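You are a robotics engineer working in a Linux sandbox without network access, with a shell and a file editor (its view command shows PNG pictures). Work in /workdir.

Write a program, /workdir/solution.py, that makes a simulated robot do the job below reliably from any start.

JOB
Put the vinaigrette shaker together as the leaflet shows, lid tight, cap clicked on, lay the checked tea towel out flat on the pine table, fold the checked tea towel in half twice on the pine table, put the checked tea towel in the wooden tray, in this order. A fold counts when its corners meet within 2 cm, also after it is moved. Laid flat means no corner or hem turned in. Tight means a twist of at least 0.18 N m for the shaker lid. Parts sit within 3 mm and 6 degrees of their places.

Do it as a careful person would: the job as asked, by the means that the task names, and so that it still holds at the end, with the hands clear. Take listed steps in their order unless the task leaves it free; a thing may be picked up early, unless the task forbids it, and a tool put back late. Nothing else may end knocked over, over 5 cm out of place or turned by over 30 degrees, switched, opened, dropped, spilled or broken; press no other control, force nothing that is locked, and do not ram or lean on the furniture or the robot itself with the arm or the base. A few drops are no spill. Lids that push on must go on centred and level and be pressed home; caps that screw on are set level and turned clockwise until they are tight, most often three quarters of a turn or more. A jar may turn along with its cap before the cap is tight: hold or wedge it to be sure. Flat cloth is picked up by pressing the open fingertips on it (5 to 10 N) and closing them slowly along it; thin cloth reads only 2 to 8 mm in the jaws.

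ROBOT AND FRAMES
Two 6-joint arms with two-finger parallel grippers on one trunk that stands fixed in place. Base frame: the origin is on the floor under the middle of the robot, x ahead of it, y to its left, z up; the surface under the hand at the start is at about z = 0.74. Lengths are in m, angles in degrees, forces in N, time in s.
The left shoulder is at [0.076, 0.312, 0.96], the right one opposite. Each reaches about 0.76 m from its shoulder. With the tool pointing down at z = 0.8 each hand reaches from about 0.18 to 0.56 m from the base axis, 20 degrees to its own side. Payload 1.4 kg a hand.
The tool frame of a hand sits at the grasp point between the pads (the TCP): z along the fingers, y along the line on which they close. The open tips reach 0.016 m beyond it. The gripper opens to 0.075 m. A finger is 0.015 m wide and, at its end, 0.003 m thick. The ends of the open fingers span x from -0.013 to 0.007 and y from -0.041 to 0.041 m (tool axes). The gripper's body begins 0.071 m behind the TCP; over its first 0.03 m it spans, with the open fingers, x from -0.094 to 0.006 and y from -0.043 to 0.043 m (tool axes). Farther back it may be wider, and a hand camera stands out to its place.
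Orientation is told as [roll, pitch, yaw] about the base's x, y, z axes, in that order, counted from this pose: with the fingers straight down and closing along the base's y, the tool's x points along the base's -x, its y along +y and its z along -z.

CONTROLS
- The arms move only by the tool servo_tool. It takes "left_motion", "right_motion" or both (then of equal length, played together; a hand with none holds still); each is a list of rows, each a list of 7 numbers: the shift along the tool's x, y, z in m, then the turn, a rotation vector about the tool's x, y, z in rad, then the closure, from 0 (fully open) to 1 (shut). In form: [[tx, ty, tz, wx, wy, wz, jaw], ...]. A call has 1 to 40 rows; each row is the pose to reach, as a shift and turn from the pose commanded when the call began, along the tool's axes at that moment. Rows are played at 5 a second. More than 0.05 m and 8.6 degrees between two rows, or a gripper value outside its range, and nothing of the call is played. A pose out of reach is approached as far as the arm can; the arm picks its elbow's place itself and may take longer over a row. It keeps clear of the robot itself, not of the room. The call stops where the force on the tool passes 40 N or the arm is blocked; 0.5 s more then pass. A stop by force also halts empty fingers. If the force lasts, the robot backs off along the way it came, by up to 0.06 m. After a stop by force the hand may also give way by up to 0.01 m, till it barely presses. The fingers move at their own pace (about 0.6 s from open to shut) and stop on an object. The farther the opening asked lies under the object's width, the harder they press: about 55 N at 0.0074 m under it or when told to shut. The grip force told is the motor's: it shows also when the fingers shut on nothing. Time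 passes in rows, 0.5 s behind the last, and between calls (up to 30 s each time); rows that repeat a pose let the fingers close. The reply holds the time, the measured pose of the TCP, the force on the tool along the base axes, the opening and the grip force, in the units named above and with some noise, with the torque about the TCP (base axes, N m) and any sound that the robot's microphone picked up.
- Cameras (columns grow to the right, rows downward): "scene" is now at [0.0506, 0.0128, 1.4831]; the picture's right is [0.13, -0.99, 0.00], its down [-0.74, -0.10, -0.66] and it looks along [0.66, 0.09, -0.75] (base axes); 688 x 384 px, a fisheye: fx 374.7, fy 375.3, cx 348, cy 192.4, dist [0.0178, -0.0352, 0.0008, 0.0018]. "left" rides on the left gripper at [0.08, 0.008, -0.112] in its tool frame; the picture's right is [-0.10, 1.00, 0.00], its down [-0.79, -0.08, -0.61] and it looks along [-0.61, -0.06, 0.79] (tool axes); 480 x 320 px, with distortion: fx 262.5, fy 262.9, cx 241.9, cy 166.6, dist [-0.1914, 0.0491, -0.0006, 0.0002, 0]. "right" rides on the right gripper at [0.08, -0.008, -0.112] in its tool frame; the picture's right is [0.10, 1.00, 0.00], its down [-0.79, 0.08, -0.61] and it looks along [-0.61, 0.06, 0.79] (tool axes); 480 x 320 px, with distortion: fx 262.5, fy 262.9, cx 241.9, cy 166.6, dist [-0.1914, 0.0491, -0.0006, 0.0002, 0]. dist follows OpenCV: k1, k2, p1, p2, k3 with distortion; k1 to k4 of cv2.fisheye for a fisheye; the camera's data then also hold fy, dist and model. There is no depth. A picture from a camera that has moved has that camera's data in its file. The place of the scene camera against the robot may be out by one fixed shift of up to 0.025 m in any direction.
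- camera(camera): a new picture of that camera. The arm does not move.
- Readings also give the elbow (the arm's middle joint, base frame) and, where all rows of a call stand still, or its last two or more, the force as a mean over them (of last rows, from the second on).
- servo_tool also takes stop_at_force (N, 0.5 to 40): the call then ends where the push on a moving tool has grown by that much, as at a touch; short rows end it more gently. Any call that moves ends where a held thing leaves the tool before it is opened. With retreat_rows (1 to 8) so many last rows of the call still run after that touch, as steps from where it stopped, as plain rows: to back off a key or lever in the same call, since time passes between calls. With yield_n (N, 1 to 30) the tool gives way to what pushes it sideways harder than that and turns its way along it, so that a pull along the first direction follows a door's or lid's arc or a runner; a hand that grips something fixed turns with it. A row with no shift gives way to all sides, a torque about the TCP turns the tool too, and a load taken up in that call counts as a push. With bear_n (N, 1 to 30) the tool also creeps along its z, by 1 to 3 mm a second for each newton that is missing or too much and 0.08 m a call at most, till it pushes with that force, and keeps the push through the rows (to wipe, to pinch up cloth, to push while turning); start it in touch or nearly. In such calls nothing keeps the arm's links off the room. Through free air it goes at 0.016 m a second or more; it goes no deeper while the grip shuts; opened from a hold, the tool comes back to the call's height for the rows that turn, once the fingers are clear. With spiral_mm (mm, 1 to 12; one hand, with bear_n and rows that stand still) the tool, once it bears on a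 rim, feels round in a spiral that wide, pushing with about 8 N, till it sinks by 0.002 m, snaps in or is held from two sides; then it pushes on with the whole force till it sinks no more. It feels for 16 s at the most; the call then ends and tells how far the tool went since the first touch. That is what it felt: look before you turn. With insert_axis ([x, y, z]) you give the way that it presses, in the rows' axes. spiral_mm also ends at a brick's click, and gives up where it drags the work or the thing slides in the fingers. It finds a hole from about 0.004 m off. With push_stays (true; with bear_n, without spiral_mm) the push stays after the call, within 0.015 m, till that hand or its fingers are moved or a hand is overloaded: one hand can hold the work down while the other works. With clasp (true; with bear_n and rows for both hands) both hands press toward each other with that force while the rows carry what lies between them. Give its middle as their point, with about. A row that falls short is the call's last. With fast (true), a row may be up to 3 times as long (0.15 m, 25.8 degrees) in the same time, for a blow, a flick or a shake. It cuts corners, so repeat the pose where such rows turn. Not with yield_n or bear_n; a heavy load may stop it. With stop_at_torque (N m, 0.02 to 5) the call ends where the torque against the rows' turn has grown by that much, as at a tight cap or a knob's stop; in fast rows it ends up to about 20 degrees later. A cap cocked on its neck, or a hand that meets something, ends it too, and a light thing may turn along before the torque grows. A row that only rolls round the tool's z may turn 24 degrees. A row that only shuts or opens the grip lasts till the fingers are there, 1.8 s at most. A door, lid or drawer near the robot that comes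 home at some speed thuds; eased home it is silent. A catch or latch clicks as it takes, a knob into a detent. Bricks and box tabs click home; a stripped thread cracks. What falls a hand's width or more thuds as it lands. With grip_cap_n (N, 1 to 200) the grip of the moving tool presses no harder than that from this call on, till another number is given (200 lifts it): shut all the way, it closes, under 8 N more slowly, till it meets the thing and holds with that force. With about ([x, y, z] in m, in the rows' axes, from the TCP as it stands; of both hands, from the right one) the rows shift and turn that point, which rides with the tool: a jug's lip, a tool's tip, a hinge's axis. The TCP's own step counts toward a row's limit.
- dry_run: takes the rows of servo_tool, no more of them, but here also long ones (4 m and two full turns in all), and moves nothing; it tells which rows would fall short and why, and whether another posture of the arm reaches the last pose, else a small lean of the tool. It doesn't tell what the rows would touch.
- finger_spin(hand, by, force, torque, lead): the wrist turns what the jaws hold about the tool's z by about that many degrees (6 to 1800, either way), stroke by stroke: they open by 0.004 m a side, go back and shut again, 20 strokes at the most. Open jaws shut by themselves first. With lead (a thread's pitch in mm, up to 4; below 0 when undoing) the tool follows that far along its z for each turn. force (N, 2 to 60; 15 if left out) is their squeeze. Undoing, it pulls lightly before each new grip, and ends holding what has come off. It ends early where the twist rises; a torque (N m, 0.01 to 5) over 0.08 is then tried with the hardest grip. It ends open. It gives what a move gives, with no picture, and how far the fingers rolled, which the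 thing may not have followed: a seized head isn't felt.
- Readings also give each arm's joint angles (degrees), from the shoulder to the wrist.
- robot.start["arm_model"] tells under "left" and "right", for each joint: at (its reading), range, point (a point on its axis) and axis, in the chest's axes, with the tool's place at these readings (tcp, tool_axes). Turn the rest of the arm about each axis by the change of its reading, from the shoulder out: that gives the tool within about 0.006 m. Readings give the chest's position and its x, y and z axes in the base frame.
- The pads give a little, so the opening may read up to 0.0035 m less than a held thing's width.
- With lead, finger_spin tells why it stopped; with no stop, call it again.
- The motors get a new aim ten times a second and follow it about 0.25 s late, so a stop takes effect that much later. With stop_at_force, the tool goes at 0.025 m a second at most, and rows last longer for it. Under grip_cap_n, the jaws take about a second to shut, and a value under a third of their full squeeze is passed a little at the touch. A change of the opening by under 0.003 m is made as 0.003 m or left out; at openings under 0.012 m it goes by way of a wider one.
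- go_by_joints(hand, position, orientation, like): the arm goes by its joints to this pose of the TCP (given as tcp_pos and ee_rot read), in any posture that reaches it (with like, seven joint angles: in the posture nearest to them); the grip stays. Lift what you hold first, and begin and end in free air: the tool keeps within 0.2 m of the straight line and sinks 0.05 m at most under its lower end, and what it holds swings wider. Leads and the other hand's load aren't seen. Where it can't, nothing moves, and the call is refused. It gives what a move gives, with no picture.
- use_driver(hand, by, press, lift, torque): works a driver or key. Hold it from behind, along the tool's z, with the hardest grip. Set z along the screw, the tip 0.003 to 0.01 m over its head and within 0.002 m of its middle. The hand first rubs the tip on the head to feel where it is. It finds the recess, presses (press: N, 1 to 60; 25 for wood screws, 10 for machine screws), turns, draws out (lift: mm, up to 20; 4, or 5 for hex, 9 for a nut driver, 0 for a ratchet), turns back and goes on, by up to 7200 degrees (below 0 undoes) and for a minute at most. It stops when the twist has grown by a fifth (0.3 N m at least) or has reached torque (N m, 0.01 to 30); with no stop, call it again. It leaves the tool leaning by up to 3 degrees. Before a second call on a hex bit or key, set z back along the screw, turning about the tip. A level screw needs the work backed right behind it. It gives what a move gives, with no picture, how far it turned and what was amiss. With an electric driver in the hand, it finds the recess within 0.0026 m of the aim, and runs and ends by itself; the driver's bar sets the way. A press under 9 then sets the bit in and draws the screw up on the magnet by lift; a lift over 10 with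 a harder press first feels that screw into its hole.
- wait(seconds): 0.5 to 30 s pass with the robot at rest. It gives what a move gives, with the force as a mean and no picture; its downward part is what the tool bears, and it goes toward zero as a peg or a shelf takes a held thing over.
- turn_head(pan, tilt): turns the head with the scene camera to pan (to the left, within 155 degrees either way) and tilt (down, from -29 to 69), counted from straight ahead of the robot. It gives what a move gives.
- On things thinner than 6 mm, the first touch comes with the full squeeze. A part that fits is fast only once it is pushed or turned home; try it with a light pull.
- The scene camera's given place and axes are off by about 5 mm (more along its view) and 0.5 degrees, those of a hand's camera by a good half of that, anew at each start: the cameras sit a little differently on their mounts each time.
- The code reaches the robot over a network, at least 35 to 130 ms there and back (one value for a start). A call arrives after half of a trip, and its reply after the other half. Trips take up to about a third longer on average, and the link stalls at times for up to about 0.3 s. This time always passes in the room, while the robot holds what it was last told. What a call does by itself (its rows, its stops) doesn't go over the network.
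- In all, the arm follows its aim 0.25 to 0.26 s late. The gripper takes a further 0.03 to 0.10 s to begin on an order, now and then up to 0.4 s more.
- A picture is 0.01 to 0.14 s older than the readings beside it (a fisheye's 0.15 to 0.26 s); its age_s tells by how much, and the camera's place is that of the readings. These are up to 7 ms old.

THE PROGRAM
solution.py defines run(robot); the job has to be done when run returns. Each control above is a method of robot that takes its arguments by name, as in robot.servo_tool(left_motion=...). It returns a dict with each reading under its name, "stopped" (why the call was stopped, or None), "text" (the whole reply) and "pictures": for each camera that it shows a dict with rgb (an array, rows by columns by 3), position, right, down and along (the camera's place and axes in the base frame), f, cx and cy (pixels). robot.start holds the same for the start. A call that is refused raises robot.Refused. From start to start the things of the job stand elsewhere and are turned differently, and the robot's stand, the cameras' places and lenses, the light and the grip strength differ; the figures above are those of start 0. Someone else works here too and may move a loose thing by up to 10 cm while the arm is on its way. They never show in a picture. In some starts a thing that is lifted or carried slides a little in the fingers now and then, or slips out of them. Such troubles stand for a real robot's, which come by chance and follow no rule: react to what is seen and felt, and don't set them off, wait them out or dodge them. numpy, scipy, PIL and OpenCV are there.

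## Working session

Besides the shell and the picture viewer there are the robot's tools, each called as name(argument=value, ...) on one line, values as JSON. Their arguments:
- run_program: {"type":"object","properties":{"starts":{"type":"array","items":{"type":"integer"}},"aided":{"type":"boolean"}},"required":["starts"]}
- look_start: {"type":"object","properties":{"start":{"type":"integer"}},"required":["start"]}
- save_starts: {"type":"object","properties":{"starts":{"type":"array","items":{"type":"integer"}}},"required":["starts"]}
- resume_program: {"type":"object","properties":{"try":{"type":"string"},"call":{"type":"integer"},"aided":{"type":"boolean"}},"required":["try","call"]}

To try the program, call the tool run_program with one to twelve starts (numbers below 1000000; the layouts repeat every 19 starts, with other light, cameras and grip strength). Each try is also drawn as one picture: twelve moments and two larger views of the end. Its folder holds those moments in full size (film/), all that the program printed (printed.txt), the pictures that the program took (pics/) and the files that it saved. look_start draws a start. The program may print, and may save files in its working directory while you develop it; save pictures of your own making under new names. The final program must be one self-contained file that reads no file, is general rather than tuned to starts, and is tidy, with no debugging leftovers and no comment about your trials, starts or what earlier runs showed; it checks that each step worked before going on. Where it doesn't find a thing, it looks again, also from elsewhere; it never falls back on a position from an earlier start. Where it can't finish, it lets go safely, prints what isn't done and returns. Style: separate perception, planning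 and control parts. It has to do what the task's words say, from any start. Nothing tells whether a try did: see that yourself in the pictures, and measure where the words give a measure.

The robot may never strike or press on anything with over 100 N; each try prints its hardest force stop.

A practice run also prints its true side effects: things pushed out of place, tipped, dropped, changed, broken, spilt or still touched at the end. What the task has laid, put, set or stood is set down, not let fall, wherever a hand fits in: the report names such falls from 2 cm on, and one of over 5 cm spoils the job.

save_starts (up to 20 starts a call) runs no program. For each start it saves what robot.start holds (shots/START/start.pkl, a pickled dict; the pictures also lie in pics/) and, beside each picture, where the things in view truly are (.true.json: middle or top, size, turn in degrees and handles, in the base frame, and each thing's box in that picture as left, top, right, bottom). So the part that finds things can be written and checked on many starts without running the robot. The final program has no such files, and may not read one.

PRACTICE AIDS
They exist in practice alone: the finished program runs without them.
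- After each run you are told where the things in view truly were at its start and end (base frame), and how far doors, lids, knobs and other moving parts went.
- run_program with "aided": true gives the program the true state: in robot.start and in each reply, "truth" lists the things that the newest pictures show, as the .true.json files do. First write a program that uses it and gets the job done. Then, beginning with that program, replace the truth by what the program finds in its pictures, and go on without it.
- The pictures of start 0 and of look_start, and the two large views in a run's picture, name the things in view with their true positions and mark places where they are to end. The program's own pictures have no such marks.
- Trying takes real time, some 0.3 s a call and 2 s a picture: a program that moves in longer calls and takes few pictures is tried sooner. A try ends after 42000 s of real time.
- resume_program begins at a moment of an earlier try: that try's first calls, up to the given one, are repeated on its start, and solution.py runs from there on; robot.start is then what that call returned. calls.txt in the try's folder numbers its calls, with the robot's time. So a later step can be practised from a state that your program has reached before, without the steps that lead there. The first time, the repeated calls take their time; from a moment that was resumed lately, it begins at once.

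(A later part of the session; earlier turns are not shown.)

```bash
cd /workdir/dev; python3 - <<'E'
p='src/60_towel.py'; s=open(p).read()
s=s.replace('''        bites = {arm: self.take_corner(arm, sheet.corner(arm.side, 1), sheet.yaw - 90, choice)
                 for arm, choice in ((rig.right, right), (rig.left, left))}
        starts = {arm: station_of(arm) for arm in rig.arms}
''','''        bites = {rig.right: self.take_corner(rig.right, sheet.corner(-1, 1), sheet.yaw - 90, right)}
        starts = {rig.right: station_of(rig.right)}
        self.carry({rig.right: [replace(starts[rig.right], lean=starts[rig.right].lean + vec(20, 0, 0))]}, hold=0)
        bites[rig.left] = self.take_corner(rig.left, sheet.corner(1, 1), sheet.yaw - 90, left)
        starts[rig.left] = station_of(rig.left)
''').replace("TABLE + height - SQUARE.depth + bites[arm].depth * 0 + SQUARE.depth","TABLE + height + np.mean([b.depth for b in bites.values()]) - bites[arm].depth")
open(p,'w').write(s)
E
./mk.sh xn.py 030_start62 laid 'job.fold_first(sheet(job)); away(job,"fold1")'; python3 fk.py 030_start62 laid 'Cloth.corner_at=lambda s,g,w=0:(g,2)'
```

```text
resume 030_start62 call 379
  guard 0.024 3 4 0.198 [array([0.566, 0.184, 0.782])]
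  guard 0.018 3 4 0.211 [array([0.566, 0.184, 0.766])]
  guard 0.018 0 2 0.216 [array([0.566, 0.184, 0.766])]
  guard 0.018 0 2 0.216 [array([0.566, 0.184, 0.766])]
  guard 0.007 7 8 0.214 [array([0.566, 0.156, 0.766])]
  guard 0.009 0 1 0.212 [array([0.566, 0.156, 0.772])]
  guard 0.015 0 5 0.036 [array([0.294, 0.146, 0.818]), array([0.565, 0.149, 0.831])]
  guard 0.023 5 6 0.068 [array([0.574, 0.056, 0.83 ]), array([0.304, 0.058, 0.815])]
[0] fold1 c1-c0 [21, 482, -15] c2-c3 [29, 494, 0] c3-c0 [335, -11, -16] max 605 605 open 0.95 top 0.76
6.828686475753784 ['0.204 [(16, 16, 89, 0)]', '0.04 [(26, 25, 89, 0), (36, 36, -1, 0)]', '0.037 [(66, 65, 0, 0), (63, 63, 90, 0)]', '0.04 [(63, 55, 0, 0), (57, 12, 90, 0)]', '0.04 [(49, 36, 0, 0), (18, 18, 90, 0)]', '0.04 [(34, 28, 0, 0), (25, 25, 90, 0)]', '0.04 [(26, 24, 0, 0), (26, 25, 90, 0)]']
rows 271
```

resume_program(try="030_start62", call=379, aided=true)

```text
start 62: the program ran to its end; ended at 893 s after 46 calls; force stops 0; side effects: none; picture: runs/075_start62/film.png
truly, at the start (base frame, m): vinaigrette shaker middle [0.567, 0.199, 0.767], turned 81.0 degrees; strainer insert middle [0.406, 0.342, 0.754], turned -126.0 degrees; shaker lid middle [0.308, 0.396, 0.764], turned -136.0 degrees; spout cap middle [0.326, 0.236, 0.755], turned -21.0 degrees; checked tea towel middle [0.373, -0.029, 0.764], its own corners [[0.402, -0.084, 0.741], [0.246, 0.004, 0.741], [0.295, -0.092, 0.743], [0.57, -0.007, 0.741]], 16% lying open; pine table top [0.535, -0.05, 0.74], turned -90.0 degrees; linen tray top [0.336, -0.437, 0.745], turned -99.0 degrees; prep board middle [0.36, 0.296, 0.743], turned -94.0 degrees
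truly, at the end (base frame, m): vinaigrette shaker middle [0.387, 0.424, 0.8], turned 4.0 degrees; shaker lid middle [0.387, 0.424, 0.862], turned 98.0 degrees; spout cap middle [0.387, 0.424, 0.878], turned 9.0 degrees; checked tea towel middle [0.419, 0.016, 0.747], its own corners [[0.228, 0.11, 0.745], [0.273, 0.115, 0.743], [0.58, 0.119, 0.744], [0.573, 0.133, 0.756]], 44% lying open; pine table top [0.535, -0.05, 0.74], turned -90.0 degrees; linen tray top [0.336, -0.437, 0.745], turned -99.0 degrees; wooden tray middle [0.336, -0.437, 0.755], turned -99.0 degrees; prep board middle [0.36, 0.296, 0.743], turned -94.0 degrees
[425] fold1 c1-c0 [45, 5, -2] c2-c3 [7, -14, -12] c3-c0 [345, 23, 11] max 352 352 open 0.44 top 0.78
real 254 calls 425
```

```bash
cd /workdir/dev; cat > t.sh <<'E'
#!/bin/bash
# t.sh RUN : trace without settle lines
grep -v settle /workdir/runs/$1/trace.txt | cut -c1-${2:-250}
E
chmod +x t.sh; ./t.sh 075_start62; python3 v9.py 075_start62:379:600 5 0.64 s
```

```text
[380] sheet [365, 502] -1.3 c1-c0 [21, 482, -15] c2-c3 [29, 494, 0] c3-c0 [335, -11, -16] max 605 605 open 0.95 top 0.76
[382] corner right 2 [7, 4, 0] {1: [5, -1, 2]} 90
[386] pressed [-1.274  0.325  6.486] 9.44 4
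[387] level right [32, 12] -0.9
[390] pinched right 0.002 89 16 holds c1 at [ 6. 15. -1.]
[390] carry 0.201 [(16, 16, 89, 0)]
[393] corner left 2 [-9, 1, 0] {2: [3, 4, 1]} 0
[399] pressed [-5.132  1.211 -5.242] 9.31 8
[399] level left [5] -1.27
[402] pinched left 0.0026 -1 32 holds c2 at [22.  3. 10.]
[402] carry 0.04 [(27, 25, 89, 0), (36, 36, -1, 0)]
[403] carry 0.039 [(65, 64, 0, 0), (63, 63, 90, 0)]
[405] hang [[272, 148, 14], [283, 154, 502], [571, 158, 504], [594, 202, 47]] []
[405] carry 0.04 [(62, 54, 0, 0), (57, 14, 90, 0)]
[407] lower [[237, 113, 6], [289, -128, 255], [572, -131, 221], [563, 142, 16]] []
[408] ends [{3: [-6, -2, 16]}, {0: [-5, -1, 6]}]
[408] carry 0.04 [(48, 35, 0, 0), (18, 18, 90, 0)]
[409] carry 0.04 [(31, 22, 0, 0), (24, 24, 90, 0)]
[411] under left 2 [4, -9, 0] {3: [-2, -2, 15]}
[412] under right 1 [-15, 0, 0] {0: [4, -2, 6]}
[412] carry 0.04 [(21, 21, 0, 0), (25, 20, 90, 0)]
[418] landed [[228, 110, 5], [287, 106, 28], [581, 92, 17], [573, 134, 15]] [([-1, -1, 1], {2: [22, 3, 4], 3: [14, 45, 2]}), ([2, 1, 2], {0: [-53, 18, -21], 1: [6, 14, 2]})]
[421] opened [[228, 110, 5], [273, 115, 3], [580, 119, 4], [573, 133, 16]] [([-1, 0, -1], {2: [21, 29, -8], 3: [14, 43, 4]}), ([2, 3, 1], {0: [-54, 16, -21], 1: [-9, 21, -23]})]
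[425] fold1 c1-c0 [45, 5, -2] c2-c3 [7, -14, -12] c3-c0 [345, 23, 11] max 352 352 open 0.44 top 0.78
[425] checkpoint fold1
[380, 382, 390, 393, 402, 405, 407, 408, 411, 412, 417, 418, 420, 421, 425]
```

View /workdir/view/a.png

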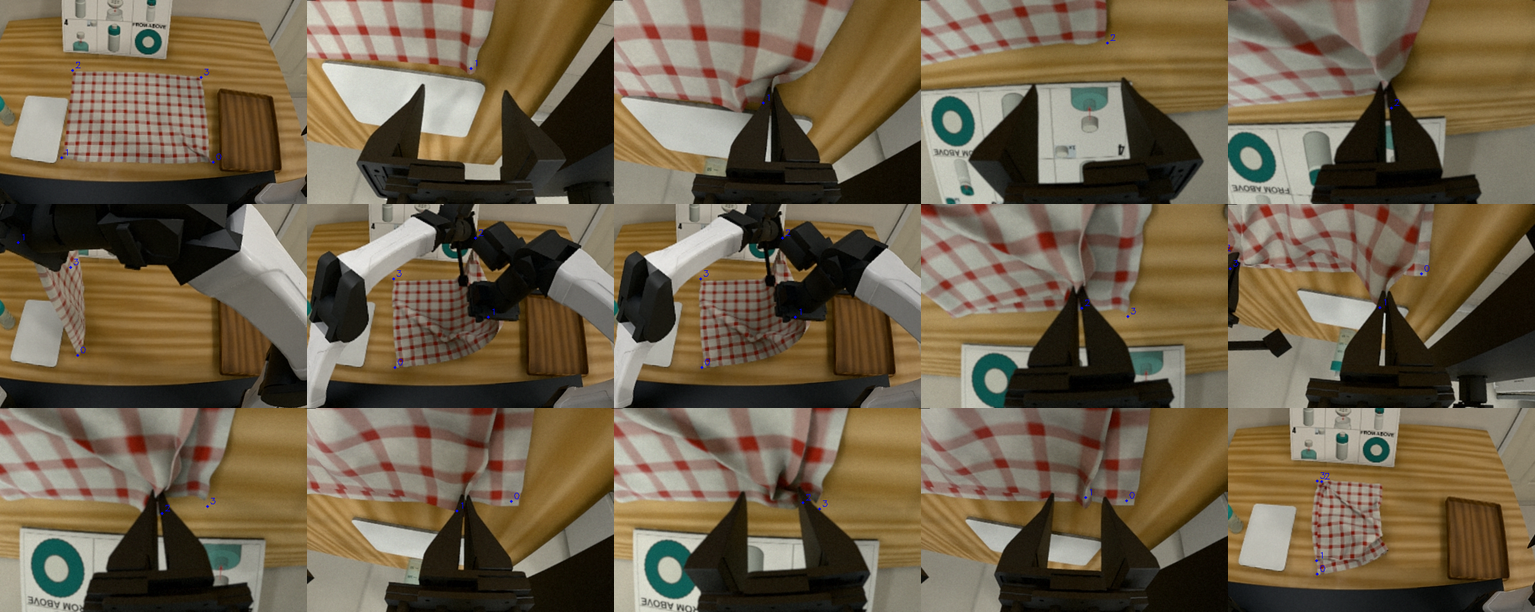

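```bash
cd /workdir/dev; cat > z.py <<'E'
"""z.py RUN:call[,RUN:call...] cols : zoomed views"""
from env import *
from v9 import mark
ims=[]; logs={}
for a in sys.argv[1].split(','):
    r,calls=a.split(':'); L=load_log(r)
    for v in L['views']:
        if str(v.call) in calls.split('+'):
            ims.append(cv2.resize(mark(v)[110:350,170:530] if v.fisheye else mark(v)[0:240,60:420],(600,400),interpolation=cv2.INTER_CUBIC))
show(ims,int(sys.argv[2]),float(sys.argv[3]) if len(sys.argv)>3 else 1.0)
E
python3 z.py 075_start62:390+407+418+420+421+425 3 0.9
```

```text
(no output)
```

View /workdir/view/a.png

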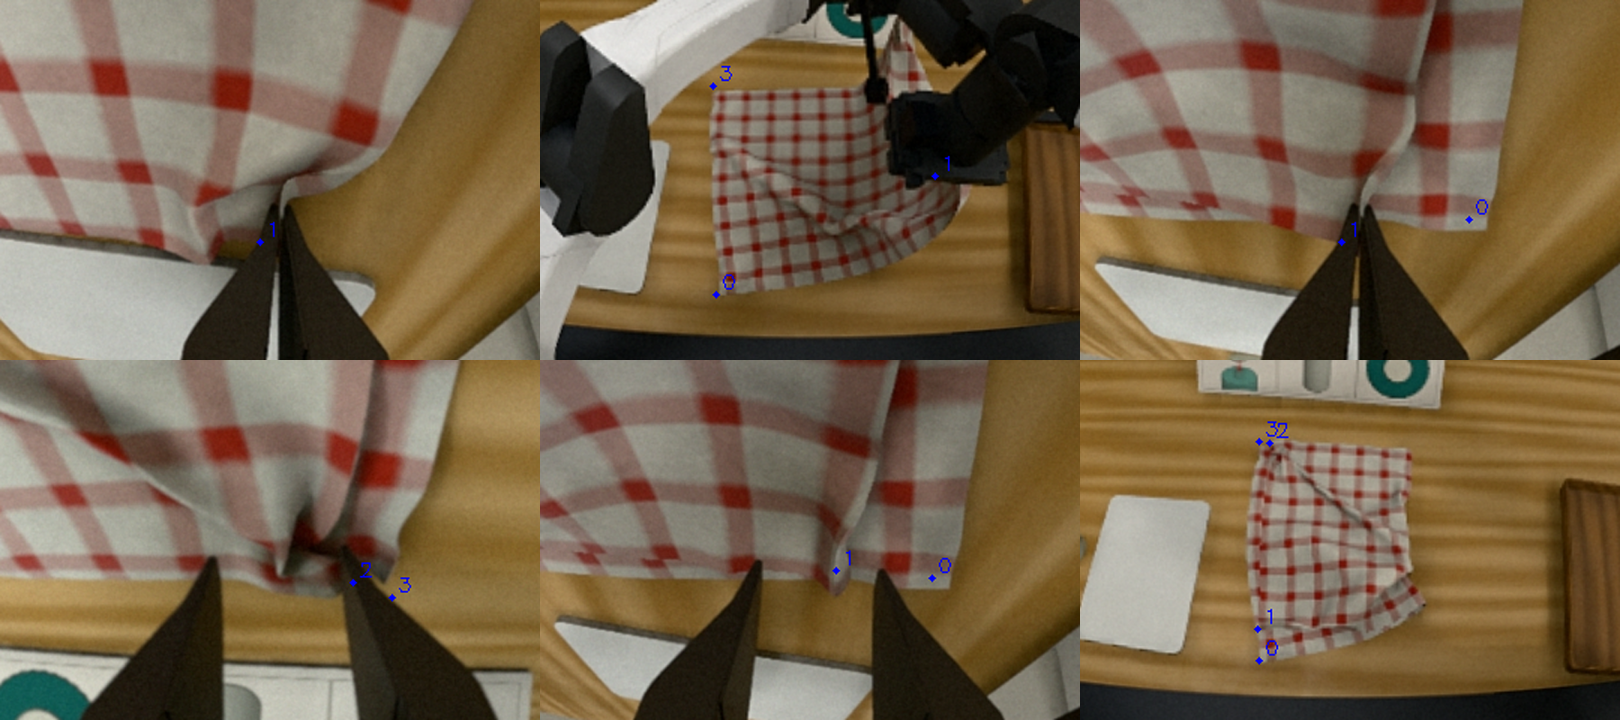

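```bash
cd /workdir/dev; cat >> xn.py <<'E'
def foldA(job,sheet,beyond=0.0,floor=0.018,back=15,far=0.5,share=0.0,side=0.022):
    rig, way = job.rig, heading(sheet.yaw); B=Bite(0.044,side,0,0.056)
    bites = {arm: job.take_corner(arm, sheet.corner(-1, arm.side), sheet.yaw, [B,replace(B,side=0.04),replace(B,side=0.04,slant=15)]) for arm in rig.arms}
    starts = {arm: station_of(arm) for arm in rig.arms}
    ends = {arm: sheet.corner(1, arm.side) for arm in rig.arms}
    slide = max(np.mean([end.tip[0] for end in ends.values()]) - far, 0)
    half = sheet.size[0] / 2 - SQUARE.depth - 0.012
    rise = [(0.006, 0.04), (0.02, 0.085), (half - slide, half), (half - slide + 0.03, half - 0.005)]
    job.carry({arm: [replace(start, point=start.point + way * ahead + UP * (height - 0.006)) for ahead, height in rise] for arm, start in starts.items()}, hold=2)
    spy("top"); cloth = job.survey()
    ends = {arm: cloth.corner_at(replace(end, tip=end.tip - way * slide), 0.05)[0] for arm, end in ends.items()}
    trace("ends", [near_truth(end.tip) for end in ends.values()])
    stances = {arm: (start.yaw, start.lean*0.5 - way * back) for arm, start in starts.items()}
    job.land(ends, way, bites, stances, beyond, heading(sheet.yaw+90)*share, floor)
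E
./mk.sh xn.py 030_start62 laid 'foldA(job,sheet(job)); away(job,"fold1")'; python3 fk.py 030_start62 laid 'Cloth.corner_at=lambda s,g,w=0:(g,2)'
```

```text
resume 030_start62 call 379
[0] fold1 c1-c0 [21, 482, -15] c2-c3 [29, 494, 0] c3-c0 [335, -11, -16] max 605 605 open 0.95 top 0.76
2.695836305618286 ['0.246 [(10, 10, -91, 0), (5, 5, 89, 0)]', '0.243 [(9, 8, -91, 0), (5, 5, 89, 0)]', '0.235 [(11, 11, -91, 0), (10, 10, 89, 0)]']
rows 209
```

resume_program(try="030_start62", call=379, aided=true)

```text
start 62: the program ran to its end; ended at 888 s after 49 calls; force stops 0; side effects: none; picture: runs/076_start62/film.png
truly, at the start (base frame, m): vinaigrette shaker middle [0.567, 0.199, 0.767], turned 81.0 degrees; strainer insert middle [0.406, 0.342, 0.754], turned -126.0 degrees; shaker lid middle [0.308, 0.396, 0.764], turned -136.0 degrees; spout cap middle [0.326, 0.236, 0.755], turned -21.0 degrees; checked tea towel middle [0.373, -0.029, 0.764], its own corners [[0.402, -0.084, 0.741], [0.246, 0.004, 0.741], [0.295, -0.092, 0.743], [0.57, -0.007, 0.741]], 16% lying open; pine table top [0.535, -0.05, 0.74], turned -90.0 degrees; linen tray top [0.336, -0.437, 0.745], turned -99.0 degrees; prep board middle [0.36, 0.296, 0.743], turned -94.0 degrees
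truly, at the end (base frame, m): vinaigrette shaker middle [0.387, 0.424, 0.8], turned 4.0 degrees; shaker lid middle [0.387, 0.424, 0.862], turned 98.0 degrees; spout cap middle [0.387, 0.424, 0.878], turned 9.0 degrees; checked tea towel middle [0.469, -0.041, 0.743], its own corners [[0.432, -0.282, 0.757], [0.447, 0.204, 0.75], [0.593, 0.203, 0.741], [0.566, -0.29, 0.741]], 55% lying open; pine table top [0.535, -0.05, 0.74], turned -90.0 degrees; linen tray top [0.336, -0.437, 0.745], turned -99.0 degrees; wooden tray middle [0.336, -0.437, 0.755], turned -99.0 degrees; prep board middle [0.36, 0.296, 0.743], turned -94.0 degrees
[428] fold1 c1-c0 [15, 486, -7] c2-c3 [27, 493, 0] c3-c0 [134, -8, -16] max 511 511 open 0.55 top 0.764
real 219 calls 428
```

```bash
cd /workdir/dev; ./t.sh 076_start62; python3 v9.py 076_start62:381:600 5 0.64 s
```

```text
[380] sheet [365, 502] -1.3 c1-c0 [21, 482, -15] c2-c3 [29, 494, 0] c3-c0 [335, -11, -16] max 605 605 open 0.95 top 0.76
[382] corner left 2 [9, -2, 0] {1: [3, 5, 2]} 0
[389] pressed [-4.109  3.603 -1.08 ] 9.86 12
[393] level left [-32, -21, 31, 31] -0.12
[396] pinched left 0.0024 -91 8 holds c1 at [ 2. 23.  5.]
[398] corner right 2 [-4, 8, 0] {0: [2, -5, 13]} 0
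[402] pressed [-2.399 -1.349  9.703] 17.32 0
[406] level right [30, 19, -15, -25] 0.45
[409] pinched right 0.0086 89 2 holds c0 at [ -7. -22.   2.]
[409] carry 0.239 [(10, 10, -91, 0), (3, 3, 89, 0)]
[411] top [[327, -282, 137], [370, 186, 133], [592, 204, 1], [566, -290, 1]] []
[412] ends [{}, {}]
[412] carry 0.235 [(9, 9, -91, 0), (6, 6, 89, 0)]
[414] under left 1 [0, 0, 0] {}
[415] under right 1 [0, 8, 0] {}
[415] carry 0.226 [(12, 12, -91, 0), (11, 11, 89, 0)]
[421] landed [[445, -283, 39], [481, 192, 31], [593, 203, 1], [566, -290, 1]] [([15, -3, 6], {1: [1, 21, 8]}), ([2, -2, 1], {0: [-3, -25, 10]})]
[424] opened [[432, -282, 17], [447, 204, 10], [593, 203, 1], [566, -290, 1]] [([15, -2, 7], {1: [-33, 32, -13]}), ([5, -2, 0], {0: [-19, -24, -11]})]
[428] fold1 c1-c0 [15, 486, -7] c2-c3 [27, 493, 0] c3-c0 [134, -8, -16] max 511 511 open 0.55 top 0.764
[428] checkpoint fold1
[382, 396, 398, 409, 411, 412, 414, 415, 420, 421, 423, 424, 428]
```

View /workdir/view/a.png

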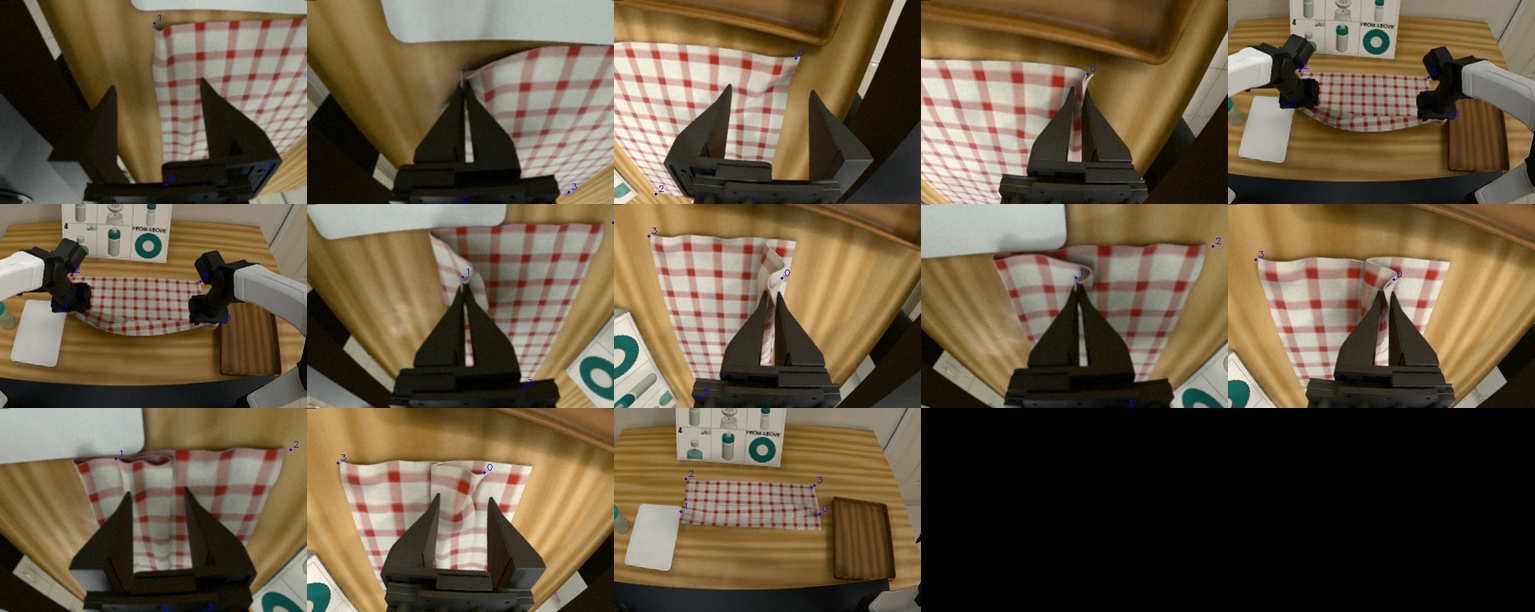

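```bash
cd /workdir/dev; cat >> xn.py <<'E'
def ridge(job,sheet,spots,way,gap=0.056,force=8):
    """spots {arm: point}; fingers close along way"""
    rig=job.rig; poses={}
    for arm,point in spots.items():
        pose=job.plan(arm,point,[(0,bearing(way)+90),(0,bearing(way)-90)],gap); job.hover(arm,pose)
        seen=sheet.seen_again(point,job.glance(arm,point)); trace('again',arm.name,seen is not None and mm(seen-point))
        pose=pose if seen is None else pose.shifted(seen-point)
        poses[arm]=job.level(arm,job.press_on(arm,pose,gap,force,0.0015),gap)
        rig.look(arm); trace('down',arm.name,mm(norm((C()-fingertips(arm))[:,:2])),round(angle_between(pose.R[:,2],-UP)))
    job.work_jaws({arm:np.zeros(3) for arm in spots},0)
    rig.straight({arm:pose.shifted(at_height(fingertips(arm)-pose.to_base(TIPS),0.008)) for arm,pose in poses.items()},pace=0.01)
    job.holding|=set(spots); spy('ridge',*spots); trace([a.opening for a in spots]); job.check_grips()
def lay(job,drop,hems,way,turn=0,drag=0.04,floor=0.01,back=10):
    """hems {arm: where the free hem under this hand is to end}"""
    rig=job.rig; starts={a:station_of(a) for a in hems}
    job.carry({a:[replace(s,point=at_height(s.point,TABLE+h)) for h in (0.06,drop+0.03)] for a,s in starts.items()},hold=2); spy('lifted')
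    st=lambda a,ahead,h,b=0: Station(hems[a]+way*ahead+UP*(h+job.sag[a]),starts[a].yaw+turn,starts[a].lean-way*b)
    job.carry({a:[st(a,-drag-0.03,drop+0.03)] for a in hems},hold=6); spy('hang')
    heights=np.arange(drop-0.01,0.03,-0.03)
    job.carry({a:[st(a,drop-draping(h,0.012)-drag*h/drop,h,back*(1-h/drop)) for h in heights]+[st(a,drop,floor,back)] for a in hems},pace=0.015); spy('landed',*hems); trace(*gaps())
    job.release(*hems); job.withdraw()
def half1(job,S,inset=0.03,off=0.0,gap=0.056,near=0.24,**o):
    L,R=job.rig.arms; w,l=S.size; spots={L:S.at(-w/2+inset,off),R:S.at(w/2-inset,off)}
    ridge(job,S,spots,heading(S.yaw+90),gap); span=norm((L.target.to_base(TIPS)-R.target.to_base(TIPS))[:2])-0.002
    hem=min(0.11,job.layout.board.corners()[:,1].min()-0.035); x=near+inset-0.008
    drop=0.97*l/2-gap/2; hems={L:vec(x,hem,TABLE),R:vec(x+span,hem,TABLE)}
    checkpoint('held1',job.rig,(job.layout,job.parts,(drop,list(hems.values()),-S.yaw,list(job.sag.values()))))
    lay(job,drop,hems,heading(-90),-S.yaw,**o)
def half2(job,S,inset=0.032,off=0.0,gap=0.056,far=0.52,**o):
    L,R=job.rig.arms; l,w=S.size; spots={L:S.at(off,w/2-inset),R:S.at(off,-w/2+inset)}
    ridge(job,S,spots,heading(S.yaw),gap); a,b=L.target.to_base(TIPS),R.target.to_base(TIPS); span=norm((a-b)[:2])-0.002; y=(a[1]+b[1])/2
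    drop=0.95*l/2-gap/2; hems={L:vec(far,y+span/2,TABLE),R:vec(far,y-span/2,TABLE)}
    checkpoint('held2',job.rig,(job.layout,job.parts,(drop,list(hems.values()),-S.yaw,list(job.sag.values()))))
    lay(job,drop,hems,heading(180),-S.yaw,**o)
def relay_held(robot,**o):
    rig,(layout,parts,(drop,hems,turn,sag))=restore(robot,BLOB)
E
./mk.sh xn.py 030_start62 laid 'half1(job,sheet(job)); away(job,"fold1")'; python3 fk.py 030_start62 laid
```

```text
resume 030_start62 call 379Traceback (most recent call last):
  File "/workdir/dev/fk.py", line 7, in <module>
    import time; t0=time.time(); body(None); print(time.time()-t0,[l[10:] for l in sol_dev.LOG["lines"] if "carry" in l]); print("rows",rig.rows)
                                 ~~~~^^^^^^
  File "<string>", line 59, in body
  File "<string>", line 44, in half1
  File "<string>", line 25, in ridge
  File "/tmp/sol_dev.py", line 2348, in plan
    raise Trouble(f"the {arm.name} hand cannot get at the towel")
sol_dev.Trouble: the right hand cannot get at the towel
```

```bash
cd /workdir/dev; ls; wc -l src/*; cat xn.py
```

```text
a.py
b.py
base0.py
base1.py
base2.py
build.py
c1.py
c2.py
c3.py
c4.py
c5.py
c6.py
cam.py
d1.py
d2.py
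d3.py
d4.py
d5.py
d6.py
d7.py
d8.py
d9.py
data.py
dbg.py
dry.pkl
ed.py
env.py
err.pkl
err_005_start17.pkl
err_005_start3.pkl
fake.py
fk.py
kin.py
layouts.pkl
mk.sh
mont.py
o1.py
o2.py
o3.py
ortho.py
overviews.pkl
p0.py
p1.py
p10.py
p11.py
p12.py
p2.py
p3.py
p4.py
p5.py
p6.py
p7.py
p8.py
p9.py
pairs.pkl
q1.py
q2.py
q3.py
q4.py
q5.py
q6.py
r1.py
r2.py
s1.py
s2.py
src
src_bak_038
src_bak_064
src_bak_074
t.sh
t1.py
t2.py
t3.py
t4.py
t5.py
t6.py
t7.py
t8.py
t9.py
tr.sh
v1.py
v2.py
v3.py
v4.py
v5.py
v6.py
v7.py
v8.py
v9.py
w1.py
x1.py
x10.py
x11.py
x12.py
x13.py
x14.py
x15.py
x2.py
x3.py
x4.py
x5.py
x6.py
x7.py
x8.py
x9.py
xd.py
xf.py
xg.py
xh.py
xi.py
xj.py
xk.py
xl.py
xm.py
xn.py
z.py
   215 src/10_geometry.py
   256 src/20_view.py
   104 src/22_calibration.py
    69 src/23_layout.py
   364 src/24_parts.py
   201 src/26_cloth.py
   313 src/30_planning.py
   157 src/32_cloth_planning.py
   262 src/40_control.py
    37 src/50_job.py
   343 src/52_shaker.py
   214 src/60_towel.py
  2535 total
def resume(robot):
    rig,(layout,parts,spread)=restore(robot,BLOB); job=Folder(rig,layout,parts.values()); job.parts=parts; return job
def away(job,name):
    c=job.survey(); trace(name,*gaps(),level=0); checkpoint(name,job.rig,(job.layout,job.parts,None)); return c
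def sheet(job):
    S=Sheet(job.survey(),0); trace('sheet',mm(S.size),round(S.yaw,1),*gaps()); return S
def foldA(job,sheet,beyond=0.0,floor=0.018,back=15,far=0.5,share=0.0,side=0.022):
    rig, way = job.rig, heading(sheet.yaw); B=Bite(0.044,side,0,0.056)
    bites = {arm: job.take_corner(arm, sheet.corner(-1, arm.side), sheet.yaw, [B,replace(B,side=0.04),replace(B,side=0.04,slant=15)]) for arm in rig.arms}
    starts = {arm: station_of(arm) for arm in rig.arms}
    ends = {arm: sheet.corner(1, arm.side) for arm in rig.arms}
    slide = max(np.mean([end.tip[0] for end in ends.values()]) - far, 0)
    half = sheet.size[0] / 2 - SQUARE.depth - 0.012
    rise = [(0.006, 0.04), (0.02, 0.085), (half - slide, half), (half - slide + 0.03, half - 0.005)]
    job.carry({arm: [replace(start, point=start.point + way * ahead + UP * (height - 0.006)) for ahead, height in rise] for arm, start in starts.items()}, hold=2)
    spy("top"); cloth = job.survey()
    ends = {arm: cloth.corner_at(replace(end, tip=end.tip - way * slide), 0.05)[0] for arm, end in ends.items()}
    trace("ends", [near_truth(end.tip) for end in ends.values()])
    stances = {arm: (start.yaw, start.lean*0.5 - way * back) for arm, start in starts.items()}
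    job.land(ends, way, bites, stances, beyond, heading(sheet.yaw+90)*share, floor)
def ridge(job,sheet,spots,way,gap=0.056,force=8):
    """spots {arm: point}; fingers close along way"""
    rig=job.rig; poses={}
    for arm,point in spots.items():
        pose=job.plan(arm,point,[(0,bearing(way)+90),(0,bearing(way)-90)],gap); job.hover(arm,pose)
        seen=sheet.seen_again(point,job.glance(arm,point)); trace('again',arm.name,seen is not None and mm(seen-point))
        pose=pose if seen is None else pose.shifted(seen-point)
        poses[arm]=job.level(arm,job.press_on(arm,pose,gap,force,0.0015),gap)
        rig.look(arm); trace('down',arm.name,mm(norm((C()-fingertips(arm))[:,:2])),round(angle_between(pose.R[:,2],-UP)))
    job.work_jaws({arm:np.zeros(3) for arm in spots},0)
    rig.straight({arm:pose.shifted(at_height(fingertips(arm)-pose.to_base(TIPS),0.008)) for arm,pose in poses.items()},pace=0.01)
    job.holding|=set(spots); spy('ridge',*spots); trace([a.opening for a in spots]); job.check_grips()
def lay(job,drop,hems,way,turn=0,drag=0.04,floor=0.01,back=10):
    """hems {arm: where the free hem under this hand is to end}"""
    rig=job.rig; starts={a:station_of(a) for a in hems}
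    job.carry({a:[replace(s,point=at_height(s.point,TABLE+h)) for h in (0.06,drop+0.03)] for a,s in starts.items()},hold=2); spy('lifted')
    st=lambda a,ahead,h,b=0: Station(hems[a]+way*ahead+UP*(h+job.sag[a]),starts[a].yaw+turn,starts[a].lean-way*b)
    job.carry({a:[st(a,-drag-0.03,drop+0.03)] for a in hems},hold=6); spy('hang')
    heights=np.arange(drop-0.01,0.03,-0.03)
    job.carry({a:[st(a,drop-draping(h,0.012)-drag*h/drop,h,back*(1-h/drop)) for h in heights]+[st(a,drop,floor,back)] for a in hems},pace=0.015); spy('landed',*hems); trace(*gaps())
    job.release(*hems); job.withdraw()
def half1(job,S,inset=0.03,off=0.0,gap=0.056,near=0.24,**o):
    L,R=job.rig.arms; w,l=S.size; spots={L:S.at(-w/2+inset,off),R:S.at(w/2-inset,off)}
    ridge(job,S,spots,heading(S.yaw+90),gap); span=norm((L.target.to_base(TIPS)-R.target.to_base(TIPS))[:2])-0.002
    hem=min(0.11,job.layout.board.corners()[:,1].min()-0.035); x=near+inset-0.008
    drop=0.97*l/2-gap/2; hems={L:vec(x,hem,TABLE),R:vec(x+span,hem,TABLE)}
    checkpoint('held1',job.rig,(job.layout,job.parts,(drop,list(hems.values()),-S.yaw,list(job.sag.values()))))
    lay(job,drop,hems,heading(-90),-S.yaw,**o)
def half2(job,S,inset=0.032,off=0.0,gap=0.056,far=0.52,**o):
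    L,R=job.rig.arms; l,w=S.size; spots={L:S.at(off,w/2-inset),R:S.at(off,-w/2+inset)}
    ridge(job,S,spots,heading(S.yaw),gap); a,b=L.target.to_base(TIPS),R.target.to_base(TIPS); span=norm((a-b)[:2])-0.002; y=(a[1]+b[1])/2
    drop=0.95*l/2-gap/2; hems={L:vec(far,y+span/2,TABLE),R:vec(far,y-span/2,TABLE)}
    checkpoint('held2',job.rig,(job.layout,job.parts,(drop,list(hems.values()),-S.yaw,list(job.sag.values()))))
    lay(job,drop,hems,heading(180),-S.yaw,**o)
def relay_held(robot,**o):
    rig,(layout,parts,(drop,hems,turn,sag))=restore(robot,BLOB)
```

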